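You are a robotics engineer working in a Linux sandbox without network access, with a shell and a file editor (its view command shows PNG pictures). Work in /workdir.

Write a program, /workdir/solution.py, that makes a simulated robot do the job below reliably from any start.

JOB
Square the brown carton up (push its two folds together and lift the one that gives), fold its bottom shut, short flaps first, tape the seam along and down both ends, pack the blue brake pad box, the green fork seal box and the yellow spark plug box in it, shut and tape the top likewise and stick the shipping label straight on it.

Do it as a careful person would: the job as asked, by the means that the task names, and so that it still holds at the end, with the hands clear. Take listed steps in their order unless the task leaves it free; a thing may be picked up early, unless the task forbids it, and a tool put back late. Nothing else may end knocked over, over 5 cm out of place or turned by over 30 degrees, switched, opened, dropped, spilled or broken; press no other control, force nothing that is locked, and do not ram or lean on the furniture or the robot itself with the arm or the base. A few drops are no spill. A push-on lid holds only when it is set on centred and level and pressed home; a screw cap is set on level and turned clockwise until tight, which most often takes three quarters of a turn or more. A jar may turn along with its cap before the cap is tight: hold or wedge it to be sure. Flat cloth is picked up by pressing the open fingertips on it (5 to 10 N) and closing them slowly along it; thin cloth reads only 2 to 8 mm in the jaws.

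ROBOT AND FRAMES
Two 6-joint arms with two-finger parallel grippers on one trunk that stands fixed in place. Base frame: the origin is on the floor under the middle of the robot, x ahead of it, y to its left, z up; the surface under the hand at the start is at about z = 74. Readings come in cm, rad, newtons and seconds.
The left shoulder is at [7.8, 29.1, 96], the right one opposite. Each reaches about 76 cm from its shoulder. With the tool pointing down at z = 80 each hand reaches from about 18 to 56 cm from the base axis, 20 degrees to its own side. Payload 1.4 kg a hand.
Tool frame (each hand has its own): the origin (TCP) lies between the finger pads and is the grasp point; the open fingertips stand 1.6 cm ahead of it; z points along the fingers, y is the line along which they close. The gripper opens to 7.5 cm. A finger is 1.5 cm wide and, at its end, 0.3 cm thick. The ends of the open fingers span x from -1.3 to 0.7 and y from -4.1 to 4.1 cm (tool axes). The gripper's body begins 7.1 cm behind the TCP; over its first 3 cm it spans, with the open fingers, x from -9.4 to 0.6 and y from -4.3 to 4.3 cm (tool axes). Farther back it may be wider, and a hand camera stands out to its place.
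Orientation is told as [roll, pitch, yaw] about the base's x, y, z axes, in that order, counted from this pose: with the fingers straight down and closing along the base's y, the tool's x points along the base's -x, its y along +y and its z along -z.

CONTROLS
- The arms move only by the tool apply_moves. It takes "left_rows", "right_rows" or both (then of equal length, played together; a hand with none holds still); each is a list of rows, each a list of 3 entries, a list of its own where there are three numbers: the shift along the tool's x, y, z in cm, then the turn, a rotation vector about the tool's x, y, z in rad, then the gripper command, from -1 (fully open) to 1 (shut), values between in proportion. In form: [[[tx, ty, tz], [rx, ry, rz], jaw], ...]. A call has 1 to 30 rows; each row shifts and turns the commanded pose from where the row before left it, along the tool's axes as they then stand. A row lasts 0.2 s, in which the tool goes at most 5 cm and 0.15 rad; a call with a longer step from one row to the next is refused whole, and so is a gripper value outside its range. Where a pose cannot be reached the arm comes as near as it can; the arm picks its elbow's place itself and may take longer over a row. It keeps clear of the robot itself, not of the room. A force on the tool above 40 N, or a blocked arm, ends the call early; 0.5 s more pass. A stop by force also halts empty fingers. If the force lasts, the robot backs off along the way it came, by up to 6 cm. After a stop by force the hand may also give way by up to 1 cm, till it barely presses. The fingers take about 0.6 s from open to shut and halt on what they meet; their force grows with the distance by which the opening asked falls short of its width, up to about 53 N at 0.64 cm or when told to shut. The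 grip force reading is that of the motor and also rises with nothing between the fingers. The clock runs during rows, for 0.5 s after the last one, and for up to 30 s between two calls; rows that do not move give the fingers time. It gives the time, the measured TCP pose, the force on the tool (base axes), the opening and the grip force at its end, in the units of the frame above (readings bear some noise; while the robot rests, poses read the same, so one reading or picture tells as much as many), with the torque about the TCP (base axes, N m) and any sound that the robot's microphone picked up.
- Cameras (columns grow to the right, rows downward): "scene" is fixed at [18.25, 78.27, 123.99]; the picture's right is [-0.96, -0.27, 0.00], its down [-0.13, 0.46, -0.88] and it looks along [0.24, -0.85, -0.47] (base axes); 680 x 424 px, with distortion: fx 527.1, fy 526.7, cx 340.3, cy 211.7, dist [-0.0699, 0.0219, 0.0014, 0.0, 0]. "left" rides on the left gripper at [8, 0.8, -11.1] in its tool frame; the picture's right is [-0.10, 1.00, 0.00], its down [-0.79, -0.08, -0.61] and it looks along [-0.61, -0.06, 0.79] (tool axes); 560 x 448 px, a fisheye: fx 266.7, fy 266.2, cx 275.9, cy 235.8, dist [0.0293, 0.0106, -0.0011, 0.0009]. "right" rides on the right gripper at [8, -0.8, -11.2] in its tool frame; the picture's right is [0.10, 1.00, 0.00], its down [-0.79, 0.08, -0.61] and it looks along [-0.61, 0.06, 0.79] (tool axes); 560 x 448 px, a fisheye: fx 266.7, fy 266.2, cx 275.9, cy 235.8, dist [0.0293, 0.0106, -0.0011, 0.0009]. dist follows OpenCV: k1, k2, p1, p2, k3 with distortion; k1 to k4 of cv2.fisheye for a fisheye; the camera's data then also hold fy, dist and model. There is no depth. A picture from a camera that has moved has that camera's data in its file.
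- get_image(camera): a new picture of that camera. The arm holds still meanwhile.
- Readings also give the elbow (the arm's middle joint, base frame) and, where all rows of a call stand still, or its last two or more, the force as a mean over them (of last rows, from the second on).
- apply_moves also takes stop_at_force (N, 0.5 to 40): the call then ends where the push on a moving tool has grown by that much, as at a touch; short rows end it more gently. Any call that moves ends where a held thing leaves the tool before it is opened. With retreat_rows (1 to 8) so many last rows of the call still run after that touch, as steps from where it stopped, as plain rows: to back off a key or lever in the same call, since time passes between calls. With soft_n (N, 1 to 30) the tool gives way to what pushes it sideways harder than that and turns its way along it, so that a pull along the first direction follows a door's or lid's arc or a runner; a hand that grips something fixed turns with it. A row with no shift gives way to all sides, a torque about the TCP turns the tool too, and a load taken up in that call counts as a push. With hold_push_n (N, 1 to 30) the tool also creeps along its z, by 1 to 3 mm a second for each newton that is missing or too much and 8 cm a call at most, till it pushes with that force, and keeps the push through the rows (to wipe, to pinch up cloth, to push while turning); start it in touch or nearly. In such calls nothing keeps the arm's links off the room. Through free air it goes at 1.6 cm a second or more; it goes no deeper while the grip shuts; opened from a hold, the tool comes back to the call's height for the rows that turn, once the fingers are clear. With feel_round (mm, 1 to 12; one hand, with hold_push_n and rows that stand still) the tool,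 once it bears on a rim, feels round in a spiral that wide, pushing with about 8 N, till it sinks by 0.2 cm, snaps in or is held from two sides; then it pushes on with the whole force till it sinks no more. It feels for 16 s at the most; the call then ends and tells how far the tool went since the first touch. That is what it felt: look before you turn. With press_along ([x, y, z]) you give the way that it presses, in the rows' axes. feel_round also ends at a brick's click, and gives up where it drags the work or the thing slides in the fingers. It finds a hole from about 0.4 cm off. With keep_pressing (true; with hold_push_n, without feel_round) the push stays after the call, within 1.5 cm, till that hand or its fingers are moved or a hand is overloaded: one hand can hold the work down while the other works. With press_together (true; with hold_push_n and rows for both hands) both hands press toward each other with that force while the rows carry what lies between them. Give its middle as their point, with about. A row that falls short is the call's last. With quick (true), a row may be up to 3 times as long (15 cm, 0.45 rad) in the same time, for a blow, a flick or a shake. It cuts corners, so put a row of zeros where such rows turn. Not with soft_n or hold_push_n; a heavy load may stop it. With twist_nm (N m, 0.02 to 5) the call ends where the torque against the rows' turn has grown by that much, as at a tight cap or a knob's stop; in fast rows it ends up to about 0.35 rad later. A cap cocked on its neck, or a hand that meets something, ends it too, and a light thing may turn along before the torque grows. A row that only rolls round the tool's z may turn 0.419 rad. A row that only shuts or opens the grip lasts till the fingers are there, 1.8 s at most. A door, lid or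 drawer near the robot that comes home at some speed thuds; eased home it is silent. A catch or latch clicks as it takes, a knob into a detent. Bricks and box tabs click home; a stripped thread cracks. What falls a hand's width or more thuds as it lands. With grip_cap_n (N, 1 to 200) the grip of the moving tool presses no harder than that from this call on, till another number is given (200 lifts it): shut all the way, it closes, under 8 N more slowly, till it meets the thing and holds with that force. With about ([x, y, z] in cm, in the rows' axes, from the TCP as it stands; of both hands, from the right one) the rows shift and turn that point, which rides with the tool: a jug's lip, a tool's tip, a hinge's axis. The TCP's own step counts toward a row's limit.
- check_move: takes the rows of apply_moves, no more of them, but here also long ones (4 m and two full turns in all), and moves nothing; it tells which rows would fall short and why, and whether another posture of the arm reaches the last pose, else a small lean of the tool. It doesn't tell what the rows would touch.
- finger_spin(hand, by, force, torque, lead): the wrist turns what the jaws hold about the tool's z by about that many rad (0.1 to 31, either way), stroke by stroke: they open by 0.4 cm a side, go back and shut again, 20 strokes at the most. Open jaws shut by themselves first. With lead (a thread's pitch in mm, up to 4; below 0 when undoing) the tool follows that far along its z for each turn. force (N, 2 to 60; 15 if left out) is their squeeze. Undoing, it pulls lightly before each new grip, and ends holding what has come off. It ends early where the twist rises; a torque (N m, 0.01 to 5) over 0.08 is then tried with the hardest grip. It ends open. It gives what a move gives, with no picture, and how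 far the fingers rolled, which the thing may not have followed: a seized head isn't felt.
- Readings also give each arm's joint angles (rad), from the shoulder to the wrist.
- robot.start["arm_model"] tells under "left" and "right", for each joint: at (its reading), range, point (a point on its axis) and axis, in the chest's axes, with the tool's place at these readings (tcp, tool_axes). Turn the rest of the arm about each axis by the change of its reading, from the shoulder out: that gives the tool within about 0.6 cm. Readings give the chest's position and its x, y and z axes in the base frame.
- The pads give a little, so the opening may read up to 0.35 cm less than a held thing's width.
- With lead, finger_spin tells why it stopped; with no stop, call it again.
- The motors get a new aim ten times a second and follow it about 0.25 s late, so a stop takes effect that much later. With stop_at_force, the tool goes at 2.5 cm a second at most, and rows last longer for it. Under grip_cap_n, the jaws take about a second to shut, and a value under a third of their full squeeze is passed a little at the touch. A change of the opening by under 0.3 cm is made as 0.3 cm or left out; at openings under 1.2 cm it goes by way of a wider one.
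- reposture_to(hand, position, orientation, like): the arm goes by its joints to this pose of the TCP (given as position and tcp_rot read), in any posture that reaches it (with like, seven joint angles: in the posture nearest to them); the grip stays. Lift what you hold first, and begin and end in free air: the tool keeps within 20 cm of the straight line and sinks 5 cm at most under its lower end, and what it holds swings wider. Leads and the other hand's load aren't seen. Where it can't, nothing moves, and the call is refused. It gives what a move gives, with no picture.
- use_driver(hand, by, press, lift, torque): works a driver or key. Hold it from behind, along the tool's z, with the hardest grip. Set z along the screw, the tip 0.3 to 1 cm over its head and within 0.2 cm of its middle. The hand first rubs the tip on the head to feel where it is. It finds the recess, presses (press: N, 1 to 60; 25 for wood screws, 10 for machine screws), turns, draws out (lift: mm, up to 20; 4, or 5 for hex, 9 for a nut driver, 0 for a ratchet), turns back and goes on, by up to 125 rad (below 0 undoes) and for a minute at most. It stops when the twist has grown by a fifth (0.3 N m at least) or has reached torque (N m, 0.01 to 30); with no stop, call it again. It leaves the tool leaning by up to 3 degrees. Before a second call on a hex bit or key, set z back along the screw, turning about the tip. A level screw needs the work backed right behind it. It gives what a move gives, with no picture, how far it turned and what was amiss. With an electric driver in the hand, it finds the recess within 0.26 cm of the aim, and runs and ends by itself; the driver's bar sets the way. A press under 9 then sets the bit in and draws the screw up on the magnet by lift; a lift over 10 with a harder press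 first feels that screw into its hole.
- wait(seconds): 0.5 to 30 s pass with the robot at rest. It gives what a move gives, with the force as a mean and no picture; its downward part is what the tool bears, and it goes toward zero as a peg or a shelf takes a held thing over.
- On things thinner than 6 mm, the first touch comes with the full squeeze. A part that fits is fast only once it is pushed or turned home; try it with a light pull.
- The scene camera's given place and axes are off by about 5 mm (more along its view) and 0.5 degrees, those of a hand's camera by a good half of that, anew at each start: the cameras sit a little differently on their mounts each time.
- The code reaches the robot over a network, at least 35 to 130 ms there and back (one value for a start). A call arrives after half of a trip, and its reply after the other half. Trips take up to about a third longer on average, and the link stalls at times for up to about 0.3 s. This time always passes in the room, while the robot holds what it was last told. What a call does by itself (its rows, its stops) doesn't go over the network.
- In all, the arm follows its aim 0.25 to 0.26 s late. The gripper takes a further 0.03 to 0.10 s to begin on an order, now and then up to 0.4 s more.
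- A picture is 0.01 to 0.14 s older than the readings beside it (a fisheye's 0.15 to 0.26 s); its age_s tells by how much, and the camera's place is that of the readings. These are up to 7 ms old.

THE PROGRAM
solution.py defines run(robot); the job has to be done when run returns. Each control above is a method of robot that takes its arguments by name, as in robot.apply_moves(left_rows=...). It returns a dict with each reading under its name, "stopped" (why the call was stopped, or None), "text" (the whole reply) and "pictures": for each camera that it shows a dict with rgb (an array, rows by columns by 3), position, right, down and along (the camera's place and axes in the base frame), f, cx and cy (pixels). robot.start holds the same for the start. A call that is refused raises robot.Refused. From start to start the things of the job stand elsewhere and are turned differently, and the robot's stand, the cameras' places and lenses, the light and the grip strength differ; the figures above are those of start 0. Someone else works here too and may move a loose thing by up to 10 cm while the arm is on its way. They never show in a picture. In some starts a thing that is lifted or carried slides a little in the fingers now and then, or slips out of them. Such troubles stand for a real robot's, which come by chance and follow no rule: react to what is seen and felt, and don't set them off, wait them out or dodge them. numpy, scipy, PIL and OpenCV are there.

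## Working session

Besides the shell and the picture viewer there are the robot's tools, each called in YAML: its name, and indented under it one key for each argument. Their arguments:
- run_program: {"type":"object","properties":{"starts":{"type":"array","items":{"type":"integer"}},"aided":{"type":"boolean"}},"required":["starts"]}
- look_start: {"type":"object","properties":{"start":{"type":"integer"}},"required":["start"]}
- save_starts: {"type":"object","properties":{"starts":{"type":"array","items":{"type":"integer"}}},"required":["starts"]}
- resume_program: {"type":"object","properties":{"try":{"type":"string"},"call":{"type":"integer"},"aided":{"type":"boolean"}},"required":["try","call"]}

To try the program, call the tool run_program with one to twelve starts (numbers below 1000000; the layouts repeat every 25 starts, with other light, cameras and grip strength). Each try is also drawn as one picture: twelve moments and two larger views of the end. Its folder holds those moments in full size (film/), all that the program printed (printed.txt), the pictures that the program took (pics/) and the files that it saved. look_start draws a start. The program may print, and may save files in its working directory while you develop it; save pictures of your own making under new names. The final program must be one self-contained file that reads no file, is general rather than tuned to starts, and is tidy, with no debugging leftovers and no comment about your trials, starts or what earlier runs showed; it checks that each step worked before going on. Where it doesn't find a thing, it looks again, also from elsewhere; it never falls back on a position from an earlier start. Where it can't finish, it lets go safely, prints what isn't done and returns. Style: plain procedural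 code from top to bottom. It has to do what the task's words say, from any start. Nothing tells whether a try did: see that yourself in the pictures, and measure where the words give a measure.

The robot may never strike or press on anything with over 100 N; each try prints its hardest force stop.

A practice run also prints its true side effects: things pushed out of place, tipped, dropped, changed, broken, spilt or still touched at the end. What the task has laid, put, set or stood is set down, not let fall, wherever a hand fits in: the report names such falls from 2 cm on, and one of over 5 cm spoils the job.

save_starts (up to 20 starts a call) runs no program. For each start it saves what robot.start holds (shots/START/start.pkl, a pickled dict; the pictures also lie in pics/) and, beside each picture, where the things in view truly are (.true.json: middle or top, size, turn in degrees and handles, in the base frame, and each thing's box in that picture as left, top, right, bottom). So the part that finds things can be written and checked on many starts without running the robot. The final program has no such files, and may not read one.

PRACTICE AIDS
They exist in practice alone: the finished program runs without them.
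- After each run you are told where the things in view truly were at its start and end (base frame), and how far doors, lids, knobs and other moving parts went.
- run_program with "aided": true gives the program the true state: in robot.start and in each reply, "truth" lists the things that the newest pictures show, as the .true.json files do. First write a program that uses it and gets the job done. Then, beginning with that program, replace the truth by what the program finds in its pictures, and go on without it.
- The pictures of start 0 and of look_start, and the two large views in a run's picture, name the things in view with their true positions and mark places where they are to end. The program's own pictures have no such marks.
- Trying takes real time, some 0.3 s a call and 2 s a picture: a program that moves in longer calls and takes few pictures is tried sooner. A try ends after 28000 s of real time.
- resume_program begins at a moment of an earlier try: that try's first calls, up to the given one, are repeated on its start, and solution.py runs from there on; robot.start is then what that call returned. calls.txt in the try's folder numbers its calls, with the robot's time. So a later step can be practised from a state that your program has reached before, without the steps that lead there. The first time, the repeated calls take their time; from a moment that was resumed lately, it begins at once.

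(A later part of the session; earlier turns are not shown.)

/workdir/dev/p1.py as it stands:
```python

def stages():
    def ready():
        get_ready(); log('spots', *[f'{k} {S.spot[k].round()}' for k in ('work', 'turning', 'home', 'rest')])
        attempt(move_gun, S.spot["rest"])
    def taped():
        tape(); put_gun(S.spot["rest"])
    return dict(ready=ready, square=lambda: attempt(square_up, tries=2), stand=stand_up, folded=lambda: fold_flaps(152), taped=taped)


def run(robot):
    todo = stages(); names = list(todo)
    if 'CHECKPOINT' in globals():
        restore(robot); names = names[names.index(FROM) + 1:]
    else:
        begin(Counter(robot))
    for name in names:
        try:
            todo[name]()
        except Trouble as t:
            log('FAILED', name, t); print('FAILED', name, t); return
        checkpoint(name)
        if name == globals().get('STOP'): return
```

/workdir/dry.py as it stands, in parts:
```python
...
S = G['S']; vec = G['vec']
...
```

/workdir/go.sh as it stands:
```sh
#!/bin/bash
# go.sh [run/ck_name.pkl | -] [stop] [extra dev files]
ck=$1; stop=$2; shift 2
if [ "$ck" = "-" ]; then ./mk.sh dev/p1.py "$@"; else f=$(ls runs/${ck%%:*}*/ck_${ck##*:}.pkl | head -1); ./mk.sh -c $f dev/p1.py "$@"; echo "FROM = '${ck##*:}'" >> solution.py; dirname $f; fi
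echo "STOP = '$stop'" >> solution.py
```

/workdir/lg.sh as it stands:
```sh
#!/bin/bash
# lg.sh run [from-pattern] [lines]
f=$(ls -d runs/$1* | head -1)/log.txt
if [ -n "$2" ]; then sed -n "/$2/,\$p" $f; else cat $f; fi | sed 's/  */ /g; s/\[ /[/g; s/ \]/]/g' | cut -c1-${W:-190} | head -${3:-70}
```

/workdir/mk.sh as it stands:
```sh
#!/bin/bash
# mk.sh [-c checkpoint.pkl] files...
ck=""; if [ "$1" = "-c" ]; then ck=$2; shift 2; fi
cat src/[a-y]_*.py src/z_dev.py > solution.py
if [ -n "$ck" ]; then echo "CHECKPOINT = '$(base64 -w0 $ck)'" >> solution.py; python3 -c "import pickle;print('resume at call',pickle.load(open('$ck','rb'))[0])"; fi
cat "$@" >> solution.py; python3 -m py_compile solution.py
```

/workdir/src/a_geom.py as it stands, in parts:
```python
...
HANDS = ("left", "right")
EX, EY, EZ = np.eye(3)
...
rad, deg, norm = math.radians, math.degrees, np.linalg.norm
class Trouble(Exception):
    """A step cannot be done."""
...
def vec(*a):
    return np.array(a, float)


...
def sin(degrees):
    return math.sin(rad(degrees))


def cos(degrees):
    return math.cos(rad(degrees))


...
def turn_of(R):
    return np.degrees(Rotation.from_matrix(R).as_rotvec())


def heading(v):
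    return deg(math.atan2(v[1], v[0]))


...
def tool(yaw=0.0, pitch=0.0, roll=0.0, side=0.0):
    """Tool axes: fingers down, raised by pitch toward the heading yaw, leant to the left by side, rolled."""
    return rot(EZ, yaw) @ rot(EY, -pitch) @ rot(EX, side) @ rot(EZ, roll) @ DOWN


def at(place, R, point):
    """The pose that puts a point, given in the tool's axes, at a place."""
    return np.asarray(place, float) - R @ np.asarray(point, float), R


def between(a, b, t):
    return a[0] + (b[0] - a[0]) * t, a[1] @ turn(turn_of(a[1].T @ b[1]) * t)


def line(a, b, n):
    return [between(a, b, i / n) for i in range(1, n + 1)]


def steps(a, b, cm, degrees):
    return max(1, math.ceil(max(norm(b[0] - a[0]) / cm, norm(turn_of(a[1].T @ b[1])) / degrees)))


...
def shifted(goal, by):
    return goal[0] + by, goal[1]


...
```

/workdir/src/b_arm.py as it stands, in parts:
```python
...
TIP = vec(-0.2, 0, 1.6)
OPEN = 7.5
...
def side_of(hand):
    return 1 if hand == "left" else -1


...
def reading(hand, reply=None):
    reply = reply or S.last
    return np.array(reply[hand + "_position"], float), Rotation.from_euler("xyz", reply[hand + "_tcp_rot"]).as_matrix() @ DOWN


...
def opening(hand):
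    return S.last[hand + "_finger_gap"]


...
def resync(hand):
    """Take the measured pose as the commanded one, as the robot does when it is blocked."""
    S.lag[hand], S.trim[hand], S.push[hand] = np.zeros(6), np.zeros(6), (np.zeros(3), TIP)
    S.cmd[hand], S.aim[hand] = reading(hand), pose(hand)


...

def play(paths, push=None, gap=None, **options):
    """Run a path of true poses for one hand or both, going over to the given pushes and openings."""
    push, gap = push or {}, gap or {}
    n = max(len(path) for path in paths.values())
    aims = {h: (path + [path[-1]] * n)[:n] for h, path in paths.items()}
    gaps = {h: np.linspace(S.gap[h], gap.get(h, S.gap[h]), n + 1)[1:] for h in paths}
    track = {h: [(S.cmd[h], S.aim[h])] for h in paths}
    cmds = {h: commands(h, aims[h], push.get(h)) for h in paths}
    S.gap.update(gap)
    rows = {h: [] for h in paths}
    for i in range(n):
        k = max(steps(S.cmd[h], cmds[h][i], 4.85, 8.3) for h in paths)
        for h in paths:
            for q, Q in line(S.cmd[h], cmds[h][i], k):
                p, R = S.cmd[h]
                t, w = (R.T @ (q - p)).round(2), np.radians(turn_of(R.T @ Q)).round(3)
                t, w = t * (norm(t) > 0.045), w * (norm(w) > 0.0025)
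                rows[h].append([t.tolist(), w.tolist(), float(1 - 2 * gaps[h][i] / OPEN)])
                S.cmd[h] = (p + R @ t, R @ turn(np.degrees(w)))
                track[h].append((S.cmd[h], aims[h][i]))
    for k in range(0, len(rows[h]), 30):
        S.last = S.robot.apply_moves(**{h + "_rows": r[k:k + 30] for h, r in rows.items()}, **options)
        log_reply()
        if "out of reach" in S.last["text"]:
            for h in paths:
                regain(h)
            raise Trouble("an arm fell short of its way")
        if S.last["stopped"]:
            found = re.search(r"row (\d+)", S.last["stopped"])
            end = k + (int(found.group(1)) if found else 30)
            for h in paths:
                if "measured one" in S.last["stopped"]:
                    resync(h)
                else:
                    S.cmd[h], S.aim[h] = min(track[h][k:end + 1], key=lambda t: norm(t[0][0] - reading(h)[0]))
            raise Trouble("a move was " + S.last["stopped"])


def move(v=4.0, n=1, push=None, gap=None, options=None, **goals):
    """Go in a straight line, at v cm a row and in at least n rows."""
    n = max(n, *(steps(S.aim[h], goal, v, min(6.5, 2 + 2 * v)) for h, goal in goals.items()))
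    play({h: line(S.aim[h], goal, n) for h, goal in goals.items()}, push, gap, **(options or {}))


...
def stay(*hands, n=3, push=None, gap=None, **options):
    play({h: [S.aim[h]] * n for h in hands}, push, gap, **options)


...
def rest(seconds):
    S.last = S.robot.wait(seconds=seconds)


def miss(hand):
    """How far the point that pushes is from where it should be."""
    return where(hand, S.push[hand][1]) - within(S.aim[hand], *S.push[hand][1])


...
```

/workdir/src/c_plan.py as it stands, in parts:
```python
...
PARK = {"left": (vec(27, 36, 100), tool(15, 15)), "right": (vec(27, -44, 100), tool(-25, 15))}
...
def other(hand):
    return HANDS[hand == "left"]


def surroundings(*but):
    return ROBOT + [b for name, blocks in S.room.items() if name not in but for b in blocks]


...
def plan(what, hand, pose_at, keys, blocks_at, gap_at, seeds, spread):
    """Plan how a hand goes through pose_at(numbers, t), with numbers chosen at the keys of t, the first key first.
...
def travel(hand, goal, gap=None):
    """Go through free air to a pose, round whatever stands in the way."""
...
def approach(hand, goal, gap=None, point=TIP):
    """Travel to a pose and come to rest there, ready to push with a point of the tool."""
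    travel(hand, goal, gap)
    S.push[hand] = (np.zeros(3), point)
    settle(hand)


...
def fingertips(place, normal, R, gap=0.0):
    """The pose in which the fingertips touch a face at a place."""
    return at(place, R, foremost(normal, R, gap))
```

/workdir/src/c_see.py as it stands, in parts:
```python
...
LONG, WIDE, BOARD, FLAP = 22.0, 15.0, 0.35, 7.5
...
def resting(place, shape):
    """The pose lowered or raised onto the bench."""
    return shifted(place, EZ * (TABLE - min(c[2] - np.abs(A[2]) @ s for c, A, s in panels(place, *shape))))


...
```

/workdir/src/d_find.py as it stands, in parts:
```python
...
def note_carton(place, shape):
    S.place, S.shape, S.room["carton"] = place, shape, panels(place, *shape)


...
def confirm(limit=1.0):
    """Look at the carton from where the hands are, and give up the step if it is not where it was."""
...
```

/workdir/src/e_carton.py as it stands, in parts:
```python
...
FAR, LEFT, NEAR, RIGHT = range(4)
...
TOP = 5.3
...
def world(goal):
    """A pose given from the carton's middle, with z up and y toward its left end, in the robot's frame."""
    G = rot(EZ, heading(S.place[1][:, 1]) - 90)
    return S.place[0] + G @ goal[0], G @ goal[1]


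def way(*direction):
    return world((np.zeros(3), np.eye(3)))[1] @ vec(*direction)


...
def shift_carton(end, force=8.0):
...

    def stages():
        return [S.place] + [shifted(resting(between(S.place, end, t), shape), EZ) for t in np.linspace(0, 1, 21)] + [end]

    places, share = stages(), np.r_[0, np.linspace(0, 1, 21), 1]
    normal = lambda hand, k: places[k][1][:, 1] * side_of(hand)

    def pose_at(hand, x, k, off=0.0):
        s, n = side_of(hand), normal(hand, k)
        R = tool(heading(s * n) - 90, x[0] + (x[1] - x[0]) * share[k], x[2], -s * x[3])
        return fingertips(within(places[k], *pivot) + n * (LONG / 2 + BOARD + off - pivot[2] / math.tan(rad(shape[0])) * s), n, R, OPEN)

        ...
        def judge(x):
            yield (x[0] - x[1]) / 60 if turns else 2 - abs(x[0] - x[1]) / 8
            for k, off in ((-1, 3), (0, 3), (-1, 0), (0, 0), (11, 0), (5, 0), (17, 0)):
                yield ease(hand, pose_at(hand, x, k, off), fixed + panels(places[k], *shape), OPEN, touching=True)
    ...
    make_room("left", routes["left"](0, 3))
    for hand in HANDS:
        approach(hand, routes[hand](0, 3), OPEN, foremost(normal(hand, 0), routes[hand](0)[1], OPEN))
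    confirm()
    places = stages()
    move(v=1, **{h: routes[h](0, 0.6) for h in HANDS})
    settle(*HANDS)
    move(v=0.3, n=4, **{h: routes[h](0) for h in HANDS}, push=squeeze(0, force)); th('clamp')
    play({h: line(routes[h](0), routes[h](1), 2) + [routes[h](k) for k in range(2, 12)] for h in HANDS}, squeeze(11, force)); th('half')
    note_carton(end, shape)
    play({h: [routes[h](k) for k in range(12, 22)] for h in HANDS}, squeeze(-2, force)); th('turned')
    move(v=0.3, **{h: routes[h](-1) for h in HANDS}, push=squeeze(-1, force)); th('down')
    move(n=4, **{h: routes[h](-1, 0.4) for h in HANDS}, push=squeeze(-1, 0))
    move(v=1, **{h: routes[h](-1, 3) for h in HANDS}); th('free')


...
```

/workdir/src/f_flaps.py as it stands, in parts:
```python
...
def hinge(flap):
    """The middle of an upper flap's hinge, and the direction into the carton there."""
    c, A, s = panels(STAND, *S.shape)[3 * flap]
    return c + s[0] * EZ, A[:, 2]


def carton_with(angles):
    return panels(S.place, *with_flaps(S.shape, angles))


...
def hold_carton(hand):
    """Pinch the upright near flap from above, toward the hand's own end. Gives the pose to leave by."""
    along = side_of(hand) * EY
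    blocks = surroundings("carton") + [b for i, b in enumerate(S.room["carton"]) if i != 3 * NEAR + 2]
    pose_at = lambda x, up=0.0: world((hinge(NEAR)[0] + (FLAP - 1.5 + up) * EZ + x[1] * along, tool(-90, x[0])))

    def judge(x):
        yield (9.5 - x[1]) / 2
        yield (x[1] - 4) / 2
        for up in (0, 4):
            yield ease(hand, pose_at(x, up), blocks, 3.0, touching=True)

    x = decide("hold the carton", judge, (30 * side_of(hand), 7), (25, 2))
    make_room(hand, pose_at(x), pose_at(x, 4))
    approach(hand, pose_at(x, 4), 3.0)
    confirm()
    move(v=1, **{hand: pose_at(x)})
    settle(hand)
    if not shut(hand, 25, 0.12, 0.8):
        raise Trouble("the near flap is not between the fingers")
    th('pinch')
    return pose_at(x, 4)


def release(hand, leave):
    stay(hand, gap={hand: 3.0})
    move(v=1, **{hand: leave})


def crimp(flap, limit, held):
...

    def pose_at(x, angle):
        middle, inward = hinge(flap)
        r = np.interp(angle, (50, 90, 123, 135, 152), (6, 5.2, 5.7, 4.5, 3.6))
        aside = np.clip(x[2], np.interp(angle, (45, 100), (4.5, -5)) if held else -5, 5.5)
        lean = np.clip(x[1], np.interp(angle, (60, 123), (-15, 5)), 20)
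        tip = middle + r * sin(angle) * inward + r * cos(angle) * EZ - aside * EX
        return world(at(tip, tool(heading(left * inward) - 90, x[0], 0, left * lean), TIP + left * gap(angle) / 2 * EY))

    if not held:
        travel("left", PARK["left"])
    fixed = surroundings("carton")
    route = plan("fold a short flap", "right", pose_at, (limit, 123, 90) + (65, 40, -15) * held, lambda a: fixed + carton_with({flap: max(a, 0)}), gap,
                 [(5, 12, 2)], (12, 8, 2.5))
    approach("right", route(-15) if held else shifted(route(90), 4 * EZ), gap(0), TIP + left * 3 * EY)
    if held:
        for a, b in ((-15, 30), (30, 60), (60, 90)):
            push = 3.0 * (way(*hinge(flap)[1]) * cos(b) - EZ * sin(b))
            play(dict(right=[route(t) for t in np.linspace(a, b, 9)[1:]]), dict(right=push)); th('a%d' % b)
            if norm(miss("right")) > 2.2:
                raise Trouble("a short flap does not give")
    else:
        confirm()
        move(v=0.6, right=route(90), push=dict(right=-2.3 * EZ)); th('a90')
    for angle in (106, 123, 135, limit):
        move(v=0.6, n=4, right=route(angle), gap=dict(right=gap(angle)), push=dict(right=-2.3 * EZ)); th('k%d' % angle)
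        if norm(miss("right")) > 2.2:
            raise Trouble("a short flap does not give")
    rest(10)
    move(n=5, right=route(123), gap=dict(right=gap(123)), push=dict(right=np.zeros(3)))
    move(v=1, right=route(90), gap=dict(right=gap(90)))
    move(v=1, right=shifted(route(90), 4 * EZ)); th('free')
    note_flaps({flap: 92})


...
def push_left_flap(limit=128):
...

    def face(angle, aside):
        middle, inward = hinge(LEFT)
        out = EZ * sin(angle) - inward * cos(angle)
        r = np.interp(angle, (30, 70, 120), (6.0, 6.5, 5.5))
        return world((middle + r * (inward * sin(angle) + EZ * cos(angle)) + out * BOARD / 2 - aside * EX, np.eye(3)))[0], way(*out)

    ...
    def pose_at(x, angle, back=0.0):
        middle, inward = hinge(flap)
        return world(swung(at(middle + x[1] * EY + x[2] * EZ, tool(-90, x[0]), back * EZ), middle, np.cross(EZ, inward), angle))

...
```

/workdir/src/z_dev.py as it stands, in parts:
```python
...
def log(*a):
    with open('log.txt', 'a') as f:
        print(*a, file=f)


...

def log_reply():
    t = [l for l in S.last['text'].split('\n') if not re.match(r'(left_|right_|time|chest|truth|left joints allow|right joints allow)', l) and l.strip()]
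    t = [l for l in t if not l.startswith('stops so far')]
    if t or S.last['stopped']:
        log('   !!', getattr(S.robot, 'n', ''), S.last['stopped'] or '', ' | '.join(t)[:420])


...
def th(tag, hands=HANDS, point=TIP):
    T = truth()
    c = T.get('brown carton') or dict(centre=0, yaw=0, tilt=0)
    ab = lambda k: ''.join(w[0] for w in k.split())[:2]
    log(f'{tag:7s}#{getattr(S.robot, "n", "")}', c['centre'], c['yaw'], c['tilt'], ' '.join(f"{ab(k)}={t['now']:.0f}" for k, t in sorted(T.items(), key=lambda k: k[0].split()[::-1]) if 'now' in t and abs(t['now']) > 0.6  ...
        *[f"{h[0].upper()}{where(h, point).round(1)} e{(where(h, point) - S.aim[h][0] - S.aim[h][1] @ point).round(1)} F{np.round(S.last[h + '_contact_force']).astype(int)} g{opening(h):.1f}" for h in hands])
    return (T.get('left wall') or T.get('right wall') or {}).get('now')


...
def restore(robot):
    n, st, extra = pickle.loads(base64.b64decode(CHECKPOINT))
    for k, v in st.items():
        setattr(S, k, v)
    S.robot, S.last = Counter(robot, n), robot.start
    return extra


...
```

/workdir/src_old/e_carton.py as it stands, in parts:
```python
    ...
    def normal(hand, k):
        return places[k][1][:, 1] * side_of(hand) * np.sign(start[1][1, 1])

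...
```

```bash
cd /workdir; python3 - <<'EOF'
p='src/b_arm.py'; s=open(p).read()
s=s.replace('''    track = {h: [(S.cmd[h], S.aim[h])] for h in paths}
''','''    track = {h: [(S.cmd[h], S.aim[h], 0)] for h in paths}
''')
s=s.replace('''track[h].append((S.cmd[h], aims[h][i]))''','''track[h].append((S.cmd[h], aims[h][i], i))''')
a=s.index('        if S.last["stopped"]:'); b=s.index('def move(')
s=s[:a]+'''        if S.last["stopped"]:
            found = re.search(r"row (\\d+)", S.last["stopped"])
            end, wanted = min(k + (int(found.group(1)) if found else 30), len(rows[h])), dict(S.push)
            for h in paths:
                if "measured one" in S.last["stopped"]:
                    resync(h)
                else:
                    S.cmd[h], S.aim[h], _ = min(track[h][k:end + 1], key=lambda t: norm(t[0][0] - reading(h)[0]))
            if not (loose and "left the tool" in S.last["stopped"]):
                raise Trouble("a move was " + S.last["stopped"])
            S.push.update(wanted)
            return play({h: aims[h][track[h][end][2]:] + aims[h][-1:] for h in paths}, loose=loose - 1, **options)


'''+s[b:]
s=s.replace('''def play(paths, push=None, gap=None, **options):
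    """Run a path of true poses for one hand or both, going over to the given pushes and openings."""''','''def play(paths, push=None, gap=None, loose=0, **options):
    """Run a path of true poses for one hand or both, going over to the given pushes and openings.
    So many times as loose tells, it goes on when something has slipped from between the fingers."""''')
s=s.replace('''def move(v=4.0, n=1, push=None, gap=None, options=None, **goals):''','''def move(v=4.0, n=1, push=None, gap=None, loose=0, **goals):''').replace("push, gap, **(options or {}))","push, gap, loose)")
open(p,'w').write(s)

p='src/f_flaps.py'; s=open(p).read()
s=s.replace('''    th('pinch')
    return pose_at(x, 4)''','''    stay(hand, push={hand: -3 * EZ}); th('pinch')
    return pose_at(x, 4)''')
s=s.replace('''    stay(hand, gap={hand: 3.0})
    move(v=1, **{hand: leave})
''','''    stay(hand, push={hand: np.zeros(3)})
    stay(hand, gap={hand: 3.0})
    move(v=1, **{hand: leave})


def off_middle(angle):
    """How far toward the held near wall a short flap is pushed at least, lest the carton be pushed askew and jam it."""
    return np.interp(angle, (30, 50, 100), (5.6, 4.8, -5))


def push_over(hand, flap, route, *angles):
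    """Push a short flap through the angles while the other hand holds the carton against it."""
    for a, b in itertools.pairwise(angles):
        level = 2.8 * way(*hinge(flap)[1]) * cos(b)
        play({hand: [route(t) for t in np.linspace(a, b, int((b - a) / 4) + 2)[1:]], other(hand): [S.aim[other(hand)]]},
             {hand: level - 2.8 * EZ * sin(b), other(hand): -level - 3 * EZ}); th('a%d' % b)
        if norm(miss(hand)) > 2.5:
            raise Trouble("a short flap does not give")
''')
s=s.replace('''np.interp(angle, (45, 100), (4.5, -5)) if held else -5, 5.5)''','''off_middle(angle) if held else -5, 5.6)''')
s=s.replace('''tool(heading(left * inward) - 90, x[0], 0, left * lean)''','''tool(heading(left * inward) - np.interp(angle, (30, 70), (102, 90)), x[0], 0, left * lean)''')
a=s.index('        for a, b in ((-15, 30), (30, 60), (60, 90)):'); b=s.index('    else:\n        confirm()')
s=s[:a]+'''        push_over("right", flap, route, -15, 0, 12, 30, 60, 90)
'''+s[b:]
s=s.replace('''push=dict(right=-2.3 * EZ)); th('k%d' % angle)''','''push=dict(right=-2.3 * EZ), loose=2); th('k%d' % angle)''')
s=s.replace('''push=dict(right=np.zeros(3)))
    move(v=1, right=route(90), gap=dict(right=gap(90)))''','''push=dict(right=np.zeros(3)), loose=2)
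    move(v=1, right=route(90), gap=dict(right=gap(90)), loose=2)''')
a=s.index('    def face(angle, aside):'); b=s.index('    rest(10)\n    play(dict(left')
s=s[:a]+'''    def pose_at(x, angle):
        middle, inward = hinge(LEFT)
        out, r = EZ * sin(angle) - inward * cos(angle), np.interp(angle, (30, 70, 120), (6.3, 6.5, 5.5))
        place = middle + r * (inward * sin(angle) + EZ * cos(angle)) + out * BOARD / 2 - np.clip(x[3], max(off_middle(angle), -3), 5.6) * EX
        return world(fingertips(place, out, tool(x[0] - 90, x[1] + np.interp(angle, (0, 60, 128), (82, 55, 38)), x[2])))

    fixed = surroundings("carton")
    route = plan("fold a short flap", "left", pose_at, (limit, 100, 70, 50, 30, -15), lambda a: fixed + carton_with({LEFT: max(a, 0)}), lambda a: 0,
                 [(0, 0, 0, 0), (0, 0, 70, 0), (0, 0, -70, 0)], (12, 8, 35, 2))
    approach("left", route(-15), 0)
    push_over("left", LEFT, route, -15, 0, 12, 30, 60, 90, limit)
'''+s[b:]
open(p,'w').write(s)

p='src/e_carton.py'; s=open(p).read()
s=s.replace('''    def stages():
        return [S.place] + [shifted(resting(between(S.place, end, t), shape), EZ) for t in np.linspace(0, 1, 21)] + [end]

    places, share = stages(), np.r_[0, np.linspace(0, 1, 21), 1]
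''','''    n = max(4, steps(S.place, end, 1.2, 4.5))
    share = np.r_[0, np.linspace(0, 1, n + 1), 1]
    stages = lambda: [S.place] + [shifted(resting(between(S.place, end, t), shape), EZ) for t in share[1:-1]] + [end]
    places = stages()
''')
s=s.replace("s, n = side_of(hand), normal(hand, k)\n        R = tool(heading(s * n) - 90,","s, out = side_of(hand), normal(hand, k)\n        R = tool(heading(s * out) - 90,")
s=s.replace("*pivot) + n * (LONG / 2 + BOARD + off - pivot[2] / math.tan(rad(shape[0])) * s), n, R, OPEN)","*pivot) + out * (LONG / 2 + BOARD + off - pivot[2] / math.tan(rad(shape[0])) * s), out, R, OPEN)")
s=s.replace("(11, 0), (5, 0), (17, 0))","(n // 2, 0), (n // 4, 0), (-n // 4, 0))")
a=s.index("    play({h: line(routes[h](0), routes[h](1), 2)"); b=s.index("    move(v=0.3, **{h: routes[h](-1) for h in HANDS}")
s=s[:a]+'''    note_carton(end if turns else S.place, shape)
    play({h: line(routes[h](0), routes[h](1), 2) + [routes[h](k) for k in range(2, n // 2 + 2)] for h in HANDS}, squeeze(n // 2 + 1, force)); th('half')
    note_carton(end, shape)
    play({h: [routes[h](k) for k in range(n // 2 + 2, n + 2)] for h in HANDS}, squeeze(-2, force)); th('turned')
'''.replace("    note_carton(end if turns else S.place, shape)\n","")+s[b:]
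open(p,'w').write(s)
EOF
./go.sh - taped; for k in 1 6; do OMP_NUM_THREADS=1 python3 dry.py $k; grep -e '^plan' /tmp/dry/log.txt | cut -c1-180; done;  ./go.sh 067:stand taped
```

```text
1 ok 215 cpu 15 []
plan fold a short flap 1.0 -15:[20, 4, 4] 40:[15, 5, 4] 65:[13, 6, 4] 90:[9, 6, 4] 123:[8, 6, 4] 152:[7, 6, 3]
plan fold a short flap 0.87 -15:[-3, 6, 21, 0] 30:[-3, 6, 21, 0] 50:[-3, 6, 21, 0] 70:[2, 1, 28, 0] 100:[3, 0, 9, -1] 128:[-2, 1, 1, 0]
plan fold a short flap 1.0 90:[-2, 12, 4] 123:[-2, 12, 4] 152:[6, 15, 3]
6 ok 211 cpu 19 []
plan fold a short flap 0.82 -15:[21, -2, 2] 40:[19, 2, 2] 65:[19, 2, 2] 90:[19, 2, 2] 123:[19, 2, 2] 152:[19, 3, 2]
plan fold a short flap 0.58 -15:[-6, 14, -10, 3] 30:[-6, 14, -10, 3] 50:[-6, 14, -10, 3] 70:[-6, 14, -10, 3] 100:[-6, 13, -7, 3] 128:[0, 9, -2, 2]
plan fold a short flap 1.0 90:[-2, 12, 4] 123:[-2, 12, 4] 152:[6, 15, 3]
resume at call 180
runs/067_start1
```

resume_program:
  try: "067_start1"
  call: 180
  aided: true

```text
start 1: the program ran to its end; ended at 705 s after 206 calls; force stops 0; side effects: pc carton back bottom is still touched; pc carton front bottom is still touched; pc gun is still touched; pc gun does not stay where it was left; picture: runs/069_start1/film.png
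truly, at the start (base frame, cm): brown carton middle [48.0, -12.0, 74.2], turned -90.0 degrees; blue brake pad box middle [46.6, 25.2, 75.8], turned -9.0 degrees; brown carton inside top [43.5, -12.0, 81.8], turned -90.0 degrees; green fork seal box middle [43.9, 10.5, 75.7], turned -10.0 degrees; yellow spark plug box middle [45.8, 17.7, 75.7], turned -8.0 degrees; shipping label middle [59.9, 13.0, 81.5], turned -90.0 degrees; brown carton left bottom flap middle [39.5, -8.5, 74.8], turned to 0.0 degrees (shut 90.0, open 0.0); brown carton front bottom flap middle [39.1, -12.0, 74.2], turned to 0.0 degrees (shut 90.0, open 0.0); brown carton left wall middle [48.0, -8.5, 74.8], turned to 2.0 degrees (shut 90.0, open 0.0); brown carton back bottom flap middle [39.1, -27.0, 75.1], turned to 0.0 degrees (shut 90.0, open 0.0); brown carton right bottom flap middle [39.5, -30.5, 74.4], turned to -0.0 degrees (shut 90.0, open 0.0); brown carton back wall middle [48.0, -27.0, 75.1], turned to 178.0 degrees (shut 90.0, open 0.0); brown carton left top flap middle [56.5, -8.5, 74.8], turned to 0.0 degrees (shut 90.0, open 0.0); brown carton front top flap middle [56.9, -12.0, 74.2], turned to 0.0 degrees (shut 90.0, open 0.0); brown carton right wall middle [48.0, -30.5, 74.4], turned to 2.0 degrees (shut 90.0, open 0.0); brown carton back top flap middle [56.9, -27.0, 75.1], turned to 0.0 degrees (shut 90.0, open 0.0)
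truly, at the end (base frame, cm): brown carton middle [40.4, -25.5, 86.6], turned -55.0 degrees; brown carton inside top [46.6, -21.0, 91.1], turned -55.0 degrees; green fork seal box middle [43.9, 10.5, 75.7], turned -10.0 degrees; yellow spark plug box middle [45.8, 17.7, 75.7], turned -8.0 degrees; shipping label middle [59.9, 13.0, 81.5], turned -90.0 degrees; brown carton left bottom flap middle [42.4, -15.2, 91.0], turned to 94.2 degrees (shut 90.0, open 0.0); brown carton left wall middle [40.3, -12.1, 86.6], turned to 88.4 degrees (shut 90.0, open 0.0); red tape gun middle [58.7, -38.4, 99.9], turned 145.0 degrees; brown carton front bottom flap middle [43.5, -23.3, 91.9], turned to 87.7 degrees (shut 90.0, open 0.0); brown carton back bottom flap middle [50.0, -19.1, 91.9], turned to 87.4 degrees (shut 90.0, open 0.0); brown carton back wall middle [53.1, -16.9, 86.6], turned to 91.6 degrees (shut 90.0, open 0.0); brown carton right bottom flap middle [51.1, -27.1, 91.1], turned to 93.3 degrees (shut 90.0, open 0.0); brown carton left top flap middle [40.3, -12.1, 78.2], turned to -0.0 degrees (shut 90.0, open 0.0); brown carton front top flap middle [40.4, -25.4, 77.8], turned to 1.0 degrees (shut 90.0, open 0.0); brown carton back top flap middle [53.1, -16.9, 77.8], turned to 0.5 degrees (shut 90.0, open 0.0); brown carton right wall middle [53.3, -30.3, 86.6], turned to 88.4 degrees (shut 90.0, open 0.0)
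truly, parts that move: brown carton left bottom flap turns from 90 (shut) to 0 (open) degrees: 0 at the start, 0 to 155.5 on the way, 94.2 at the end; brown carton front bottom flap turns from 90 (shut) to 0 (open) degrees: 0 at the start, -0.5 to 88.5 on the way, 87.7 at the end; brown carton left wall turns from 90 (shut) to 0 (open) degrees: 2 at the start, 2 to 90.5 on the way, 88.4 at the end; brown carton back bottom flap turns from 90 (shut) to 0 (open) degrees: 0 at the start, 0 to 88.3 on the way, 87.4 at the end; brown carton right bottom flap turns from 90 (shut) to 0 (open) degrees: -0 at the start, -0 to 154.7 on the way, 93.3 at the end; brown carton back wall turns from 90 (shut) to 0 (open) degrees: 178 at the start, 89.5 to 178 on the way, 91.6 at the end; brown carton left top flap turns from 90 (shut) to 0 (open) degrees: 0 at the start, 0 to 0 on the way, -0 at the end; brown carton front top flap turns from 90 (shut) to 0 (open) degrees: 0 at the start, -0.9 to 2.2 on the way, 1 at the end
FAILED taped a move was stopped in row 4 (left hand): the arm was blocked (hand on something outside); the commanded pose is now the measured one
```

```bash
cd /workdir; W=175 ./lg.sh 069 "^plan" 100 | grep -v -e '^decide' -e '^k1[023]'
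```

```text
plan fold a short flap 0.59 -15:[22, 9, 4] 40:[16, 5, 4] 65:[14, 6, 4] 90:[11, 6, 4] 123:[8, 7, 4] 152:[9, 8, 3]
a0 #223 [39.9, -26.8, 86.7] -54.0 90 rb=7 ft=1 lw=88 L[36.4 -22.6 96.9] e[-0. -0.1 0.1] F[1 -1 3] g0.3 R[49.7 -38.1 96.6] e[0.1 0.4 -0.2] F[6 -4 1] g7.2
a12 #224 [39.9, -26.8, 86.7] -54.0 90 rb=11 ft=1 lw=88 L[36.4 -22.6 96.9] e[-0. -0.1 0.1] F[2 -2 3] g0.3 R[49.4 -37.7 96.7] e[0.5 -0.2 -0.] F[6 -5 2] g7.2
a30 #225 [39.9, -26.7, 86.6] -54.0 90 rb=22 ft=1 lw=88 L[36.4 -22.6 96.9] e[-0. -0.1 0.1] F[1 -1 2] g0.3 R[48.8 -36.7 96.5] e[0.9 -0.6 0.4] F[6 -5 4] g7.2
a60 #226 [40.1, -26.5, 86.6] -53.0 90 rb=61 lw=87 L[36.5 -22.5 96.9] e[0.1 0. 0.1] F[-2 2 -1] g0.3 R[48.1 -33.7 94.] e[-0.6 -0.6 0.1] F[0 -3 4] g7.2
a90 #227 [40.2, -26.5, 86.6] -53.0 90 rb=88 lw=87 L[36.5 -22.5 96.9] e[0.1 0. 0.1] F[3 -4 3] g0.3 R[47.8 -32.9 91.3] e[-1. -0.1 0.3] F[-6 -1 2] g7.2
k152 #231 [40.2, -26.4, 86.6] -53.0 90 rb=155 lw=89 L[36.6 -22.5 96.9] e[0.1 0. 0.1] F[2 -4 4] g0.3 R[48.8 -33.3 87.5] e[-1. -0. -0.5] F[-7 1 0] g2.0
free #235 [40.2, -26.4, 86.6] -53.0 90 rb=94 lw=89 L[36.6 -22.4 96.9] e[0.1 0.1 0.1] F[2 -4 3] g0.3 R[49. -32.5 95.1] e[0.2 0.2 0.1] F[-5 1 -1] g7.0
== push_left_flap
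carton [0.06 0.44 2.45 91.48] [0.96 0.61 0.97] [0.96 0.97 0.99] err [-0.2 -0.59 0.] spread 0.08 sq 88.8
carton [-0.12 0.02 0.16 91.22] [0.98 0.65 0.79] [0.97 0.96 0.98] err [-0.32 -0.57 0.] spread 0.10 sq 88.8
pinch #257 [40.0, -26.6, 86.6] -52.0 90 rb=94 lw=88 L[34.4 -11.4 100.8] e[0.2 0.3 -0.] F[2 -2 1] g7.5 R[44.4 -33. 96.] e[-0.3 0.2 -0.3] F[0 -1 4] g0.3
plan fold a short flap 0.88 -15:[1, 4, 22, -1] 30:[1, 4, 22, -1] 50:[1, 4, 22, -1] 70:[9, 2, 21, -1] 100:[9, 0, 7, -1] 128:[0, 0, 0, 0]
a0 #262 [40.0, -26.6, 86.6] -52.0 90 lb=1 rb=94 lw=88 L[34.8 -17.2 98.3] e[0.1 -0.2 0.9] F[-3 4 1] g0.1 R[44.4 -32.9 96.] e[-0.3 0.2 -0.3] F[3 -2 6] g0.3
a12 #263 [40.0, -26.6, 86.6] -52.0 90 lb=12 rb=94 lw=88 L[35.6 -18.2 98.2] e[0. -0.3 0.5] F[-3 3 0] g0.1 R[44.4 -32.9 96.] e[-0.3 0.2 -0.3] F[4 -3 5] g0.3
a30 #264 [40.0, -26.6, 86.6] -52.0 90 lb=27 rb=94 lw=88 L[36.6 -19.7 97.7] e[-0.3 -0.1 0.2] F[-4 6 1] g0.1 R[44.4 -32.9 96.] e[-0.3 0.2 -0.3] F[2 -1 5] g0.3
a60 #265 [40.1, -26.5, 86.6] -52.0 90 lb=57 rb=94 lw=88 L[39.4 -21. 95.6] e[-1.3 -1.1 0.2] F[-5 4 2] g0.1 R[44.5 -33. 96.] e[-0.3 0.2 -0.3] F[1 0 3] g0.3
a90 #266 [40.3, -26.4, 86.6] -53.0 90 lb=85 rb=94 bt=1 ft=-1 lw=89 L[43.2 -19.5 92.6] e[-0.6 -1.1 0.5] F[-4 4 2] g0.1 R[44.6 -33. 96.] e[-0.1 0.2 -0.3] F[0 1 4] g0.3
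a128 #267 [40.3, -26.4, 86.6] -53.0 90 lb=122 rb=94 bt=1 ft=-1 lw=89 L[42.5 -18. 89.1] e[0.1 -0.4 0.5] F[-2 3 2] g0.1 R[44.5 -33.1 96.] e[-0.2 0.1 -0.3] F[-3 1 5] g0.3
free #269 [40.2, -26.5, 86.6] -53.0 90 lb=77 rb=94 ft=-1 lw=89 L[38. -20.2 95.9] e[-0.3 0.2 -0.7] F[3 -4 0] g0.1 R[44.5 -33.1 96.] e[-0.2 0.1 -0.3] F[-2 1 4] g0.3
== crimp_left_flap 152
carton [0.22 -0. -0.12 91.64] [0.95 0.75 0.95] [0.97 0.97 1.] err [-0.08 -0.52 0.] spread 0.04 sq 88.7
plan fold a short flap 1.0 90:[1, 12, 5] 123:[1, 12, 5] 152:[6, 15, 3]
carton [-0.15 0.01 0.12 91.37] [0.95 0.29 0.79] [0.97 0.97] err [-0.23 -0.51 0.] spread 0.06 sq 88.7
a90 #285 [40.2, -26.5, 86.6] -52.0 90 lb=93 rb=94 bt=1 ft=-1 lw=89 L[27.6 36.1 98.7] e[0.1 -0.1 0.2] F[2 0 0] g7.5 R[36.2 -18.2 90.4] e[-0.1 -0.1 -0.2] F[0 0 3] g7.2
k152 #289 [41.2, -25.1, 86.6] -54.0 90 lb=156 rb=93 bt=1 ft=-1 lw=89 L[27.6 36.1 98.6] e[0. -0.1 0.1] F[3 0 0] g7.5 R[36.8 -16. 87.2] e[-0.8 -0.1 -0.6] F[2 0 0] g2.1
free #293 [40.8, -25.2, 86.6] -53.0 90 lb=95 rb=93 bt=1 lw=87 L[27.5 36.1 98.6] e[-0.1 -0.1 0.1] F[1 1 1] g7.5 R[36.5 -18.1 94.6] e[0.1 -0. 0.] F[-1 0 -2] g7.2
== crease 2
carton [0.89 1.11 -0.98 92.95 2.31 -1.39] [0.9 0.76 0.89] [0.97 0.95 0.99] err [-0.02 -0.45 0.] spread 0.07 sq 87.4
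carton [-0.23 0.1 -0.27 91.44] [0.96 0.7 0.85] [0.99 0.96 0.98] err [-0.25 -0.35 0.] spread 0.06 sq 87.4
pinch #311 [40.8, -25.2, 86.6] -53.0 90 lb=94 rb=93 lw=87 L[35.9 -19.9 97.4] e[0.1 -0.3 0.4] F[-3 3 6] g0.3
a27 #312 [40.7, -25.2, 86.7] -54.0 90 fb=25 lb=94 rb=93 lw=88 L[38. -18.2 96.9] e[0.1 -0.1 0.5] F[-1 0 8] g0.3
a55 #313 [40.8, -25.2, 86.7] -53.0 90 fb=53 lb=94 rb=93 lw=87 L[39.7 -16.9 95.1] e[0.3 -0. 0.4] F[-1 -2 8] g0.3
a84 #314 [40.8, -25.1, 86.7] -53.0 90 fb=82 lb=94 rb=93 lw=87 L[40.6 -16.3 92.4] e[0.4 0.1 0.1] F[0 0 7] g0.3
free #318 [40.4, -25.4, 86.6] -53.0 90 fb=48 lb=94 rb=93 lw=87 L[37.5 -13. 95.5] e[0.1 -0. -0.1] F[2 -2 -1] g2.5
carton [-0.11 -0.29 -0.2 92.62 2.81 46.13] [0.91 0.7 0.9] [0.97 0.95 0.98] err [-0.04 -0.51 0.] spread 0.05 sq 87.4
== crease 0
carton [-0. -0.03 0.03 92.59 2.53 46.4] [0.91 0.7 0.95] [0.96 0.94 0.99] err [-0.04 -0.54 0.] spread 0.05 sq 87.4
carton [-0.06 0.1 -0.36 91.7] [0.95 0.68 0.95] [0.98 0.92 0.98] err [-0.1 -0.44 0.] spread 0.04 sq 87.4
pinch #340 [40.4, -25.4, 86.6] -53.0 90 bb=2 fb=48 lb=94 rb=93 bt=1 lw=87 L[48.2 -11.2 97.] e[-0. -0.2 0.] F[-1 2 6] g0.3
a29 #341 [40.3, -25.4, 86.7] -54.0 90 bb=27 fb=48 lb=94 rb=93 ft=1 lw=88 L[46.2 -12.7 96.5] e[-0.1 -0.2 0.2] F[-1 0 9] g0.3
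a56 #342 [40.2, -25.5, 86.6] -55.0 90 bb=55 fb=48 lb=94 rb=93 ft=1 lw=89 L[44.6 -13.8 94.8] e[-0.2 -0.3 0.2] F[0 0 9] g0.3
a84 #343 [40.1, -25.5, 86.7] -55.0 90 bb=81 fb=48 lb=94 rb=93 ft=1 lw=89 L[43.8 -14.3 92.4] e[-0.4 -0.3 0.2] F[0 1 7] g0.3
free #347 [40.4, -25.4, 86.6] -55.0 90 bb=47 fb=48 lb=94 rb=93 ft=1 lw=88 L[41.8 -10.4 95.3] e[0. -0. -0.3] F[2 -2 -2] g2.5
carton [0.03 -0.16 -0.89 91.16 48.7 46.28] [0.95 0.6 0.96] [0.98 0.92 0.99] err [-0.07 -0.53 0.] spread 0.02 sq 88.5
checkpoint folded call 353
carton [0.02 0.08 0.08 91.38 48.58 45.3] [0.91 0.6 0.9] [0.98 0.94 0.99] err [-0.05 -0.45 0.] spread 0.01 sq 88.5
gun [55.35 -56.78 28.78] 0.7 0.82
gun again [-0.23 0.05 0.32] 0.8536585365853658
gun #372 [40.4, -25.4, 86.6] -55.0 90 bb=47 fb=48 lb=94 rb=93 ft=1 lw=88 R[37. -63.5 78.5] e[0.2 -0.3 0.2] F[0 0 -6] g2.2
carton [-0.12 0.11 0.07 90.9] [0.96 0.55 0.86] [0.99 0.85 0.97] err [-0.17 -0.34 0.] spread 0.04 sq 88.5
p2 #385 [40.4, -25.4, 86.6] -55.0 90 bb=85 fb=85 lb=94 rb=93 bt=1 ft=1 lw=88 L[43.1 -17. 92.9] e[-0.5 0.4 -0.5] F[2 -1 10] g5.9
 !! 386 stopped in row 4 (left hand): the arm was blocked (hand on something outside); the commanded pose is now the measured one stopped in row 4 (left hand): the arm was blo
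FAILED taped a move was stopped in row 4 (left hand): the arm was blocked (hand on something outside); the commanded pose is now the measured one
```

```bash
cd /workdir; python3 - <<'EOF'
p='src/z_dev.py'; s=open(p).read()
s=s.replace('''g{opening(h):.1f}" for h in hands])''','''g{opening(h):.1f} d{trail(h)}" for h in hands])''')
s=s.replace('''def log_reply():''','''def trail(h):
    return '%.1f/%.0f' % (norm(S.cmd[h][0] - reading(h)[0]), norm(turn_of(S.cmd[h][1].T @ reading(h)[1])))


def log_reply():''')
s=s.replace('''S.last['stopped'] or '', ' | '.join(t)[:420])''','''[trail(h) for h in HANDS], ' | '.join(t)[:220])''')
open(p,'w').write(s)
EOF
cat > dev/x1.py <<'EOF'

def run(robot):
    restore(robot)
    pose_at = lambda high: world(at(vec(0, 5, TOP + high), tool(-90, 47), TIP))
    travel("right", PARK["right"])
    approach("left", pose_at(7), OPEN)
    move(v=1, left=pose_at(3.8))
    move(v=0.4, left=pose_at(0.5), gap=dict(left=5), push=dict(left=-8 * EZ)); th('p', ['left'])
    def t(tag, f):
        try: f(); th(tag, ['left'])
        except Trouble as e: log(tag, 'STOP', str(e)[:60]); move(v=1, left=pose_at(0.5), push=dict(left=-8 * EZ)); th('back', ['left'])
    for f in range(10, 27, 2):
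        t('f%d' % f, lambda: stay("left", n=2, push=dict(left=-f * EZ)))
    for n in (1, 3, 6, 12):
        for f in (12, 16, 20):
            t('0', lambda: stay("left", n=3, push=dict(left=-8 * EZ)))
            t('n%df%d' % (n, f), lambda: stay("left", n=n, push=dict(left=-f * EZ)))
    t('0', lambda: stay("left", n=2, push=dict(left=-12 * EZ)))
    t('long', lambda: stay("left", n=25))
EOF
./go.sh 069:folded x dev/x1.py
```

```text
resume at call 353
runs/069_start1
```

resume_program:
  try: "069_start1"
  call: 353
  aided: true

```text
start 1: the program crashed; ended at 689 s after 21 calls; force stops 0; side effects: pc carton back bottom is still touched; pc carton front bottom is still touched; picture: runs/070_start1/film.png
truly, at the start (base frame, cm): brown carton middle [48.0, -12.0, 74.2], turned -90.0 degrees; blue brake pad box middle [46.6, 25.2, 75.8], turned -9.0 degrees; brown carton inside top [43.5, -12.0, 81.8], turned -90.0 degrees; green fork seal box middle [43.9, 10.5, 75.7], turned -10.0 degrees; yellow spark plug box middle [45.8, 17.7, 75.7], turned -8.0 degrees; shipping label middle [59.9, 13.0, 81.5], turned -90.0 degrees; brown carton left bottom flap middle [39.5, -8.5, 74.8], turned to 0.0 degrees (shut 90.0, open 0.0); brown carton front bottom flap middle [39.1, -12.0, 74.2], turned to 0.0 degrees (shut 90.0, open 0.0); brown carton left wall middle [48.0, -8.5, 74.8], turned to 2.0 degrees (shut 90.0, open 0.0); brown carton back bottom flap middle [39.1, -27.0, 75.1], turned to 0.0 degrees (shut 90.0, open 0.0); brown carton right bottom flap middle [39.5, -30.5, 74.4], turned to -0.0 degrees (shut 90.0, open 0.0); brown carton back wall middle [48.0, -27.0, 75.1], turned to 178.0 degrees (shut 90.0, open 0.0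); brown carton left top flap middle [56.5, -8.5, 74.8], turned to 0.0 degrees (shut 90.0, open 0.0); brown carton front top flap middle [56.9, -12.0, 74.2], turned to 0.0 degrees (shut 90.0, open 0.0); brown carton right wall middle [48.0, -30.5, 74.4], turned to 2.0 degrees (shut 90.0, open 0.0); brown carton back top flap middle [56.9, -27.0, 75.1], turned to 0.0 degrees (shut 90.0, open 0.0)
truly, at the end (base frame, cm): brown carton middle [40.3, -25.4, 86.6], turned -54.0 degrees; blue brake pad box middle [46.6, 25.2, 75.8], turned -9.0 degrees; brown carton inside top [46.6, -21.0, 91.1], turned -54.0 degrees; green fork seal box middle [43.9, 10.5, 75.7], turned -10.0 degrees; yellow spark plug box middle [45.8, 17.7, 75.7], turned -8.0 degrees; shipping label middle [59.9, 13.0, 81.5], turned -90.0 degrees; brown carton left bottom flap middle [42.3, -15.2, 91.0], turned to 94.2 degrees (shut 90.0, open 0.0); brown carton back bottom flap middle [50.1, -19.0, 92.6], turned to 76.4 degrees (shut 90.0, open 0.0); brown carton front bottom flap middle [43.4, -23.3, 92.4], turned to 78.8 degrees (shut 90.0, open 0.0); brown carton left wall middle [40.2, -12.0, 86.6], turned to 88.3 degrees (shut 90.0, open 0.0); brown carton right bottom flap middle [51.1, -27.1, 91.1], turned to 93.3 degrees (shut 90.0, open 0.0); brown carton left top flap middle [40.2, -12.0, 78.2], turned to -0.0 degrees (shut 90.0, open 0.0); brown carton right wall middle [53.2, -30.2, 86.6], turned to 88.3 degrees (shut 90.0, open 0.0); brown carton front top flap middle [40.4, -25.4, 77.8], turned to 0.8 degrees (shut 90.0, open 0.0); brown carton right top flap middle [53.2, -30.2, 78.2], turned to -0.0 degrees (shut 90.0, open 0.0); red tape gun middle [40.8, -58.8, 76.9], turned 29.0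 degrees
truly, parts that move: brown carton left bottom flap turns from 90 (shut) to 0 (open) degrees: 0 at the start, 0 to 155.5 on the way, 94.2 at the end; brown carton front bottom flap turns from 90 (shut) to 0 (open) degrees: 0 at the start, -0.5 to 90.5 on the way, 78.8 at the end; brown carton left wall turns from 90 (shut) to 0 (open) degrees: 2 at the start, 2 to 90.5 on the way, 88.3 at the end; brown carton back bottom flap turns from 90 (shut) to 0 (open) degrees: 0 at the start, 0 to 90.4 on the way, 76.4 at the end; brown carton right bottom flap turns from 90 (shut) to 0 (open) degrees: -0 at the start, -0 to 154.7 on the way, 93.3 at the end; brown carton back wall turns from 90 (shut) to 0 (open) degrees: 178 at the start, 89.5 to 178 on the way, 91.7 at the end; brown carton left top flap turns from 90 (shut) to 0 (open) degrees: 0 at the start, 0 to 0 on the way, -0 at the end; brown carton front top flap turns from 90 (shut) to 0 (open) degrees: 0 at the start, -0.9 to 2.2 on the way, 0.8 at the end
Traceback (most recent call last):
  File "solution.py", line 1903, in t
    try: f(); th(tag, ['left'])
         ~^^
  File "solution.py", line 1906, in <lambda>
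    t('f%d' % f, lambda: stay("left", n=2, push=dict(left=-f * EZ)))
                         ~~~~^^^^^^^^^^^^^^^^^^^^^^^^^^^^^^^^^^^^^^
  File "solution.py", line 405, in stay
    play({h: [S.aim[h]] * n for h in hands}, push, gap, **options)
    ~~~~^^^^^^^^^^^^^^^^^^^^^^^^^^^^^^^^^^^^^^^^^^^^^^^^^^^^^^^^^^
  File "solution.py", line 385, in play
    raise Trouble("a move was " + S.last["stopped"])
<run_path>.Trouble: a move was stopped in row 4 (left hand): the arm was blocked (hand on something outside); the commanded pose is now the measured one

During handling of the above exception, another exception occurred:

Traceback (most recent call last):
  File "solution.py", line 1906, in run
    t('f%d' % f, lambda: stay("left", n=2, push=dict(left=-f * EZ)))
    ~^^^^^^^^^^^^^^^^^^^^^^^^^^^^^^^^^^^^^^^^^^^^^^^^^^^^^^^^^^^^^^^
  File "solution.py", line 1904, in t
    except Trouble as e: log(tag, 'STOP', str(e)[:60]); move(v=1, left=pose_at(0.5), push=dict(left=-8 * EZ)); th('back', ['left'])
                                                        ~~~~^^^^^^^^^^^^^^^^^^^^^^^^^^^^^^^^^^^^^^^^^^^^^^^^^
  File "solution.py", line 393, in move
    play({h: line(S.aim[h], goal, n) for h, goal in goals.items()}, push, gap, loose)
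    ~~~~^^^^^^^^^^^^^^^^^^^^^^^^^^^^^^^^^^^^^^^^^^^^^^^^^^^^^^^^^^^^^^^^^^^^^^^^^^^^^
  File "solution.py", line 385, in play
    raise Trouble("a move was " + S.last["stopped"])
<run_path>.Trouble: a move was stopped in row 2 (left hand): the arm was blocked (hand on something outside); the commanded pose is now the measured one
```

```bash
cd /workdir; W=230 ./lg.sh 070 | sed 's/\[40.[0-9], -25.4, 86.6\] -5[0-9].0 90//; s/lb=94 rb=93//' | cut -c1-150; tail -22 runs/070_start1/calls.txt | cut -c1-100 | tr '\n' ';'
```

```text
p #359  bb=81 fb=81  ft=1 lw=88 L[43.8 -17.8 93.3] e[0.1 -0.3 0.9] F[0 0 9] g5.0 d8.3/14
f10 #360  bb=86 fb=86  ft=1 lw=88 L[43.7 -17.7 92.8] e[-0.1 -0.1 0.4] F[-1 1 10] g5.0 d9.5/16
 !! 361 ['13.0/23', '0.2/1'] stopped in row 2 (left hand): the arm was blocked (hand on something outside); the commanded pose is now the measured one
f12 STOP a move was stopped in row 2 (left hand): the arm was blocked
back #362  bb=90 fb=90  ft=1 lw=88 L[43.5 -17.2 92.3] e[-0.3 0.3 -0.1] F[-2 2 10] g5.0 d7.7/13
 !! 363 ['14.4/26', '0.2/1'] stopped in row 2 (left hand): the arm was blocked (hand on something outside); the commanded pose is now the measured one
f14 STOP a move was stopped in row 2 (left hand): the arm was blocked
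back #364  bb=90 fb=90  ft=1 lw=88 L[43.7 -17.4 92.4] e[-0.1 0.1 -0.] F[-2 1 9] g5.0 d8.0/14
 !! 365 ['16.5/30', '0.2/1'] stopped in row 2 (left hand): the arm was blocked (hand on something outside); the commanded pose is now the measured one
f16 STOP a move was stopped in row 2 (left hand): the arm was blocked
back #366  bb=90 fb=90  ft=1 lw=88 L[43.5 -17.3 92.3] e[-0.3 0.2 -0.1] F[2 -2 11] g5.0 d7.5/13
 !! 367 ['17.5/32', '0.2/1'] stopped in row 4 (left hand): the arm was blocked (hand on something outside); the commanded pose is now the measured one
f18 STOP a move was stopped in row 4 (left hand): the arm was blocked
back #368  bb=90 fb=90  ft=1 lw=88 L[43.5 -17.3 92.3] e[-0.3 0.3 -0.1] F[-2 3 10] g5.0 d7.8/13
 !! 369 ['19.3/35', '0.2/1'] stopped in row 4 (left hand): the arm was blocked (hand on something outside); the commanded pose is now the measured one
f20 STOP a move was stopped in row 4 (left hand): the arm was blocked
back #370  bb=90 fb=90  ft=1 lw=88 L[43.8 -17.6 92.3] e[-0. -0.1 -0.1] F[-2 2 9] g5.0 d8.0/14
 !! 371 ['21.6/40', '0.2/1'] stopped in row 4 (left hand): the arm was blocked (hand on something outside); the commanded pose is now the measured one
f22 STOP a move was stopped in row 4 (left hand): the arm was blocked
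back #372  bb=90 fb=90  ft=1 lw=88 L[43.7 -17.5 92.2] e[-0.1 0. -0.2] F[1 -1 11] g5.0 d7.7/14
 !! 373 ['22.3/42', '0.1/1'] stopped in row 4 (left hand): the arm was blocked (hand on something outside); the commanded pose is now the measured one
f24 STOP a move was stopped in row 4 (left hand): the arm was blocked
 !! 374 ['10.2/19', '0.2/1'] stopped in row 2 (left hand): the arm was blocked (hand on something outside); the commanded pose is now the measured one
353 656.8 s get_image;354 659.6 s apply_moves;355 661.9 s apply_moves;356 662.8 s apply_moves;357 663.8 s apply_moves;358 665.4 s apply_moves;359 667.9 s apply_moves;360 668.9 s apply_moves;361 670.4 s apply_moves;362 671.5 s apply_moves;363 673.0 s apply_moves;364 674.0 s apply_moves;365 675.5 s apply_moves;366 676.7 s apply_moves;367 678.7 s apply_moves;368 679.7 s apply_moves;369 681.5 s apply_moves;370 682.5 s apply_moves;371 684.4 s apply_moves;372 685.5 s apply_moves;373 687.2 s apply_moves;374 688.7 s apply_moves;
```

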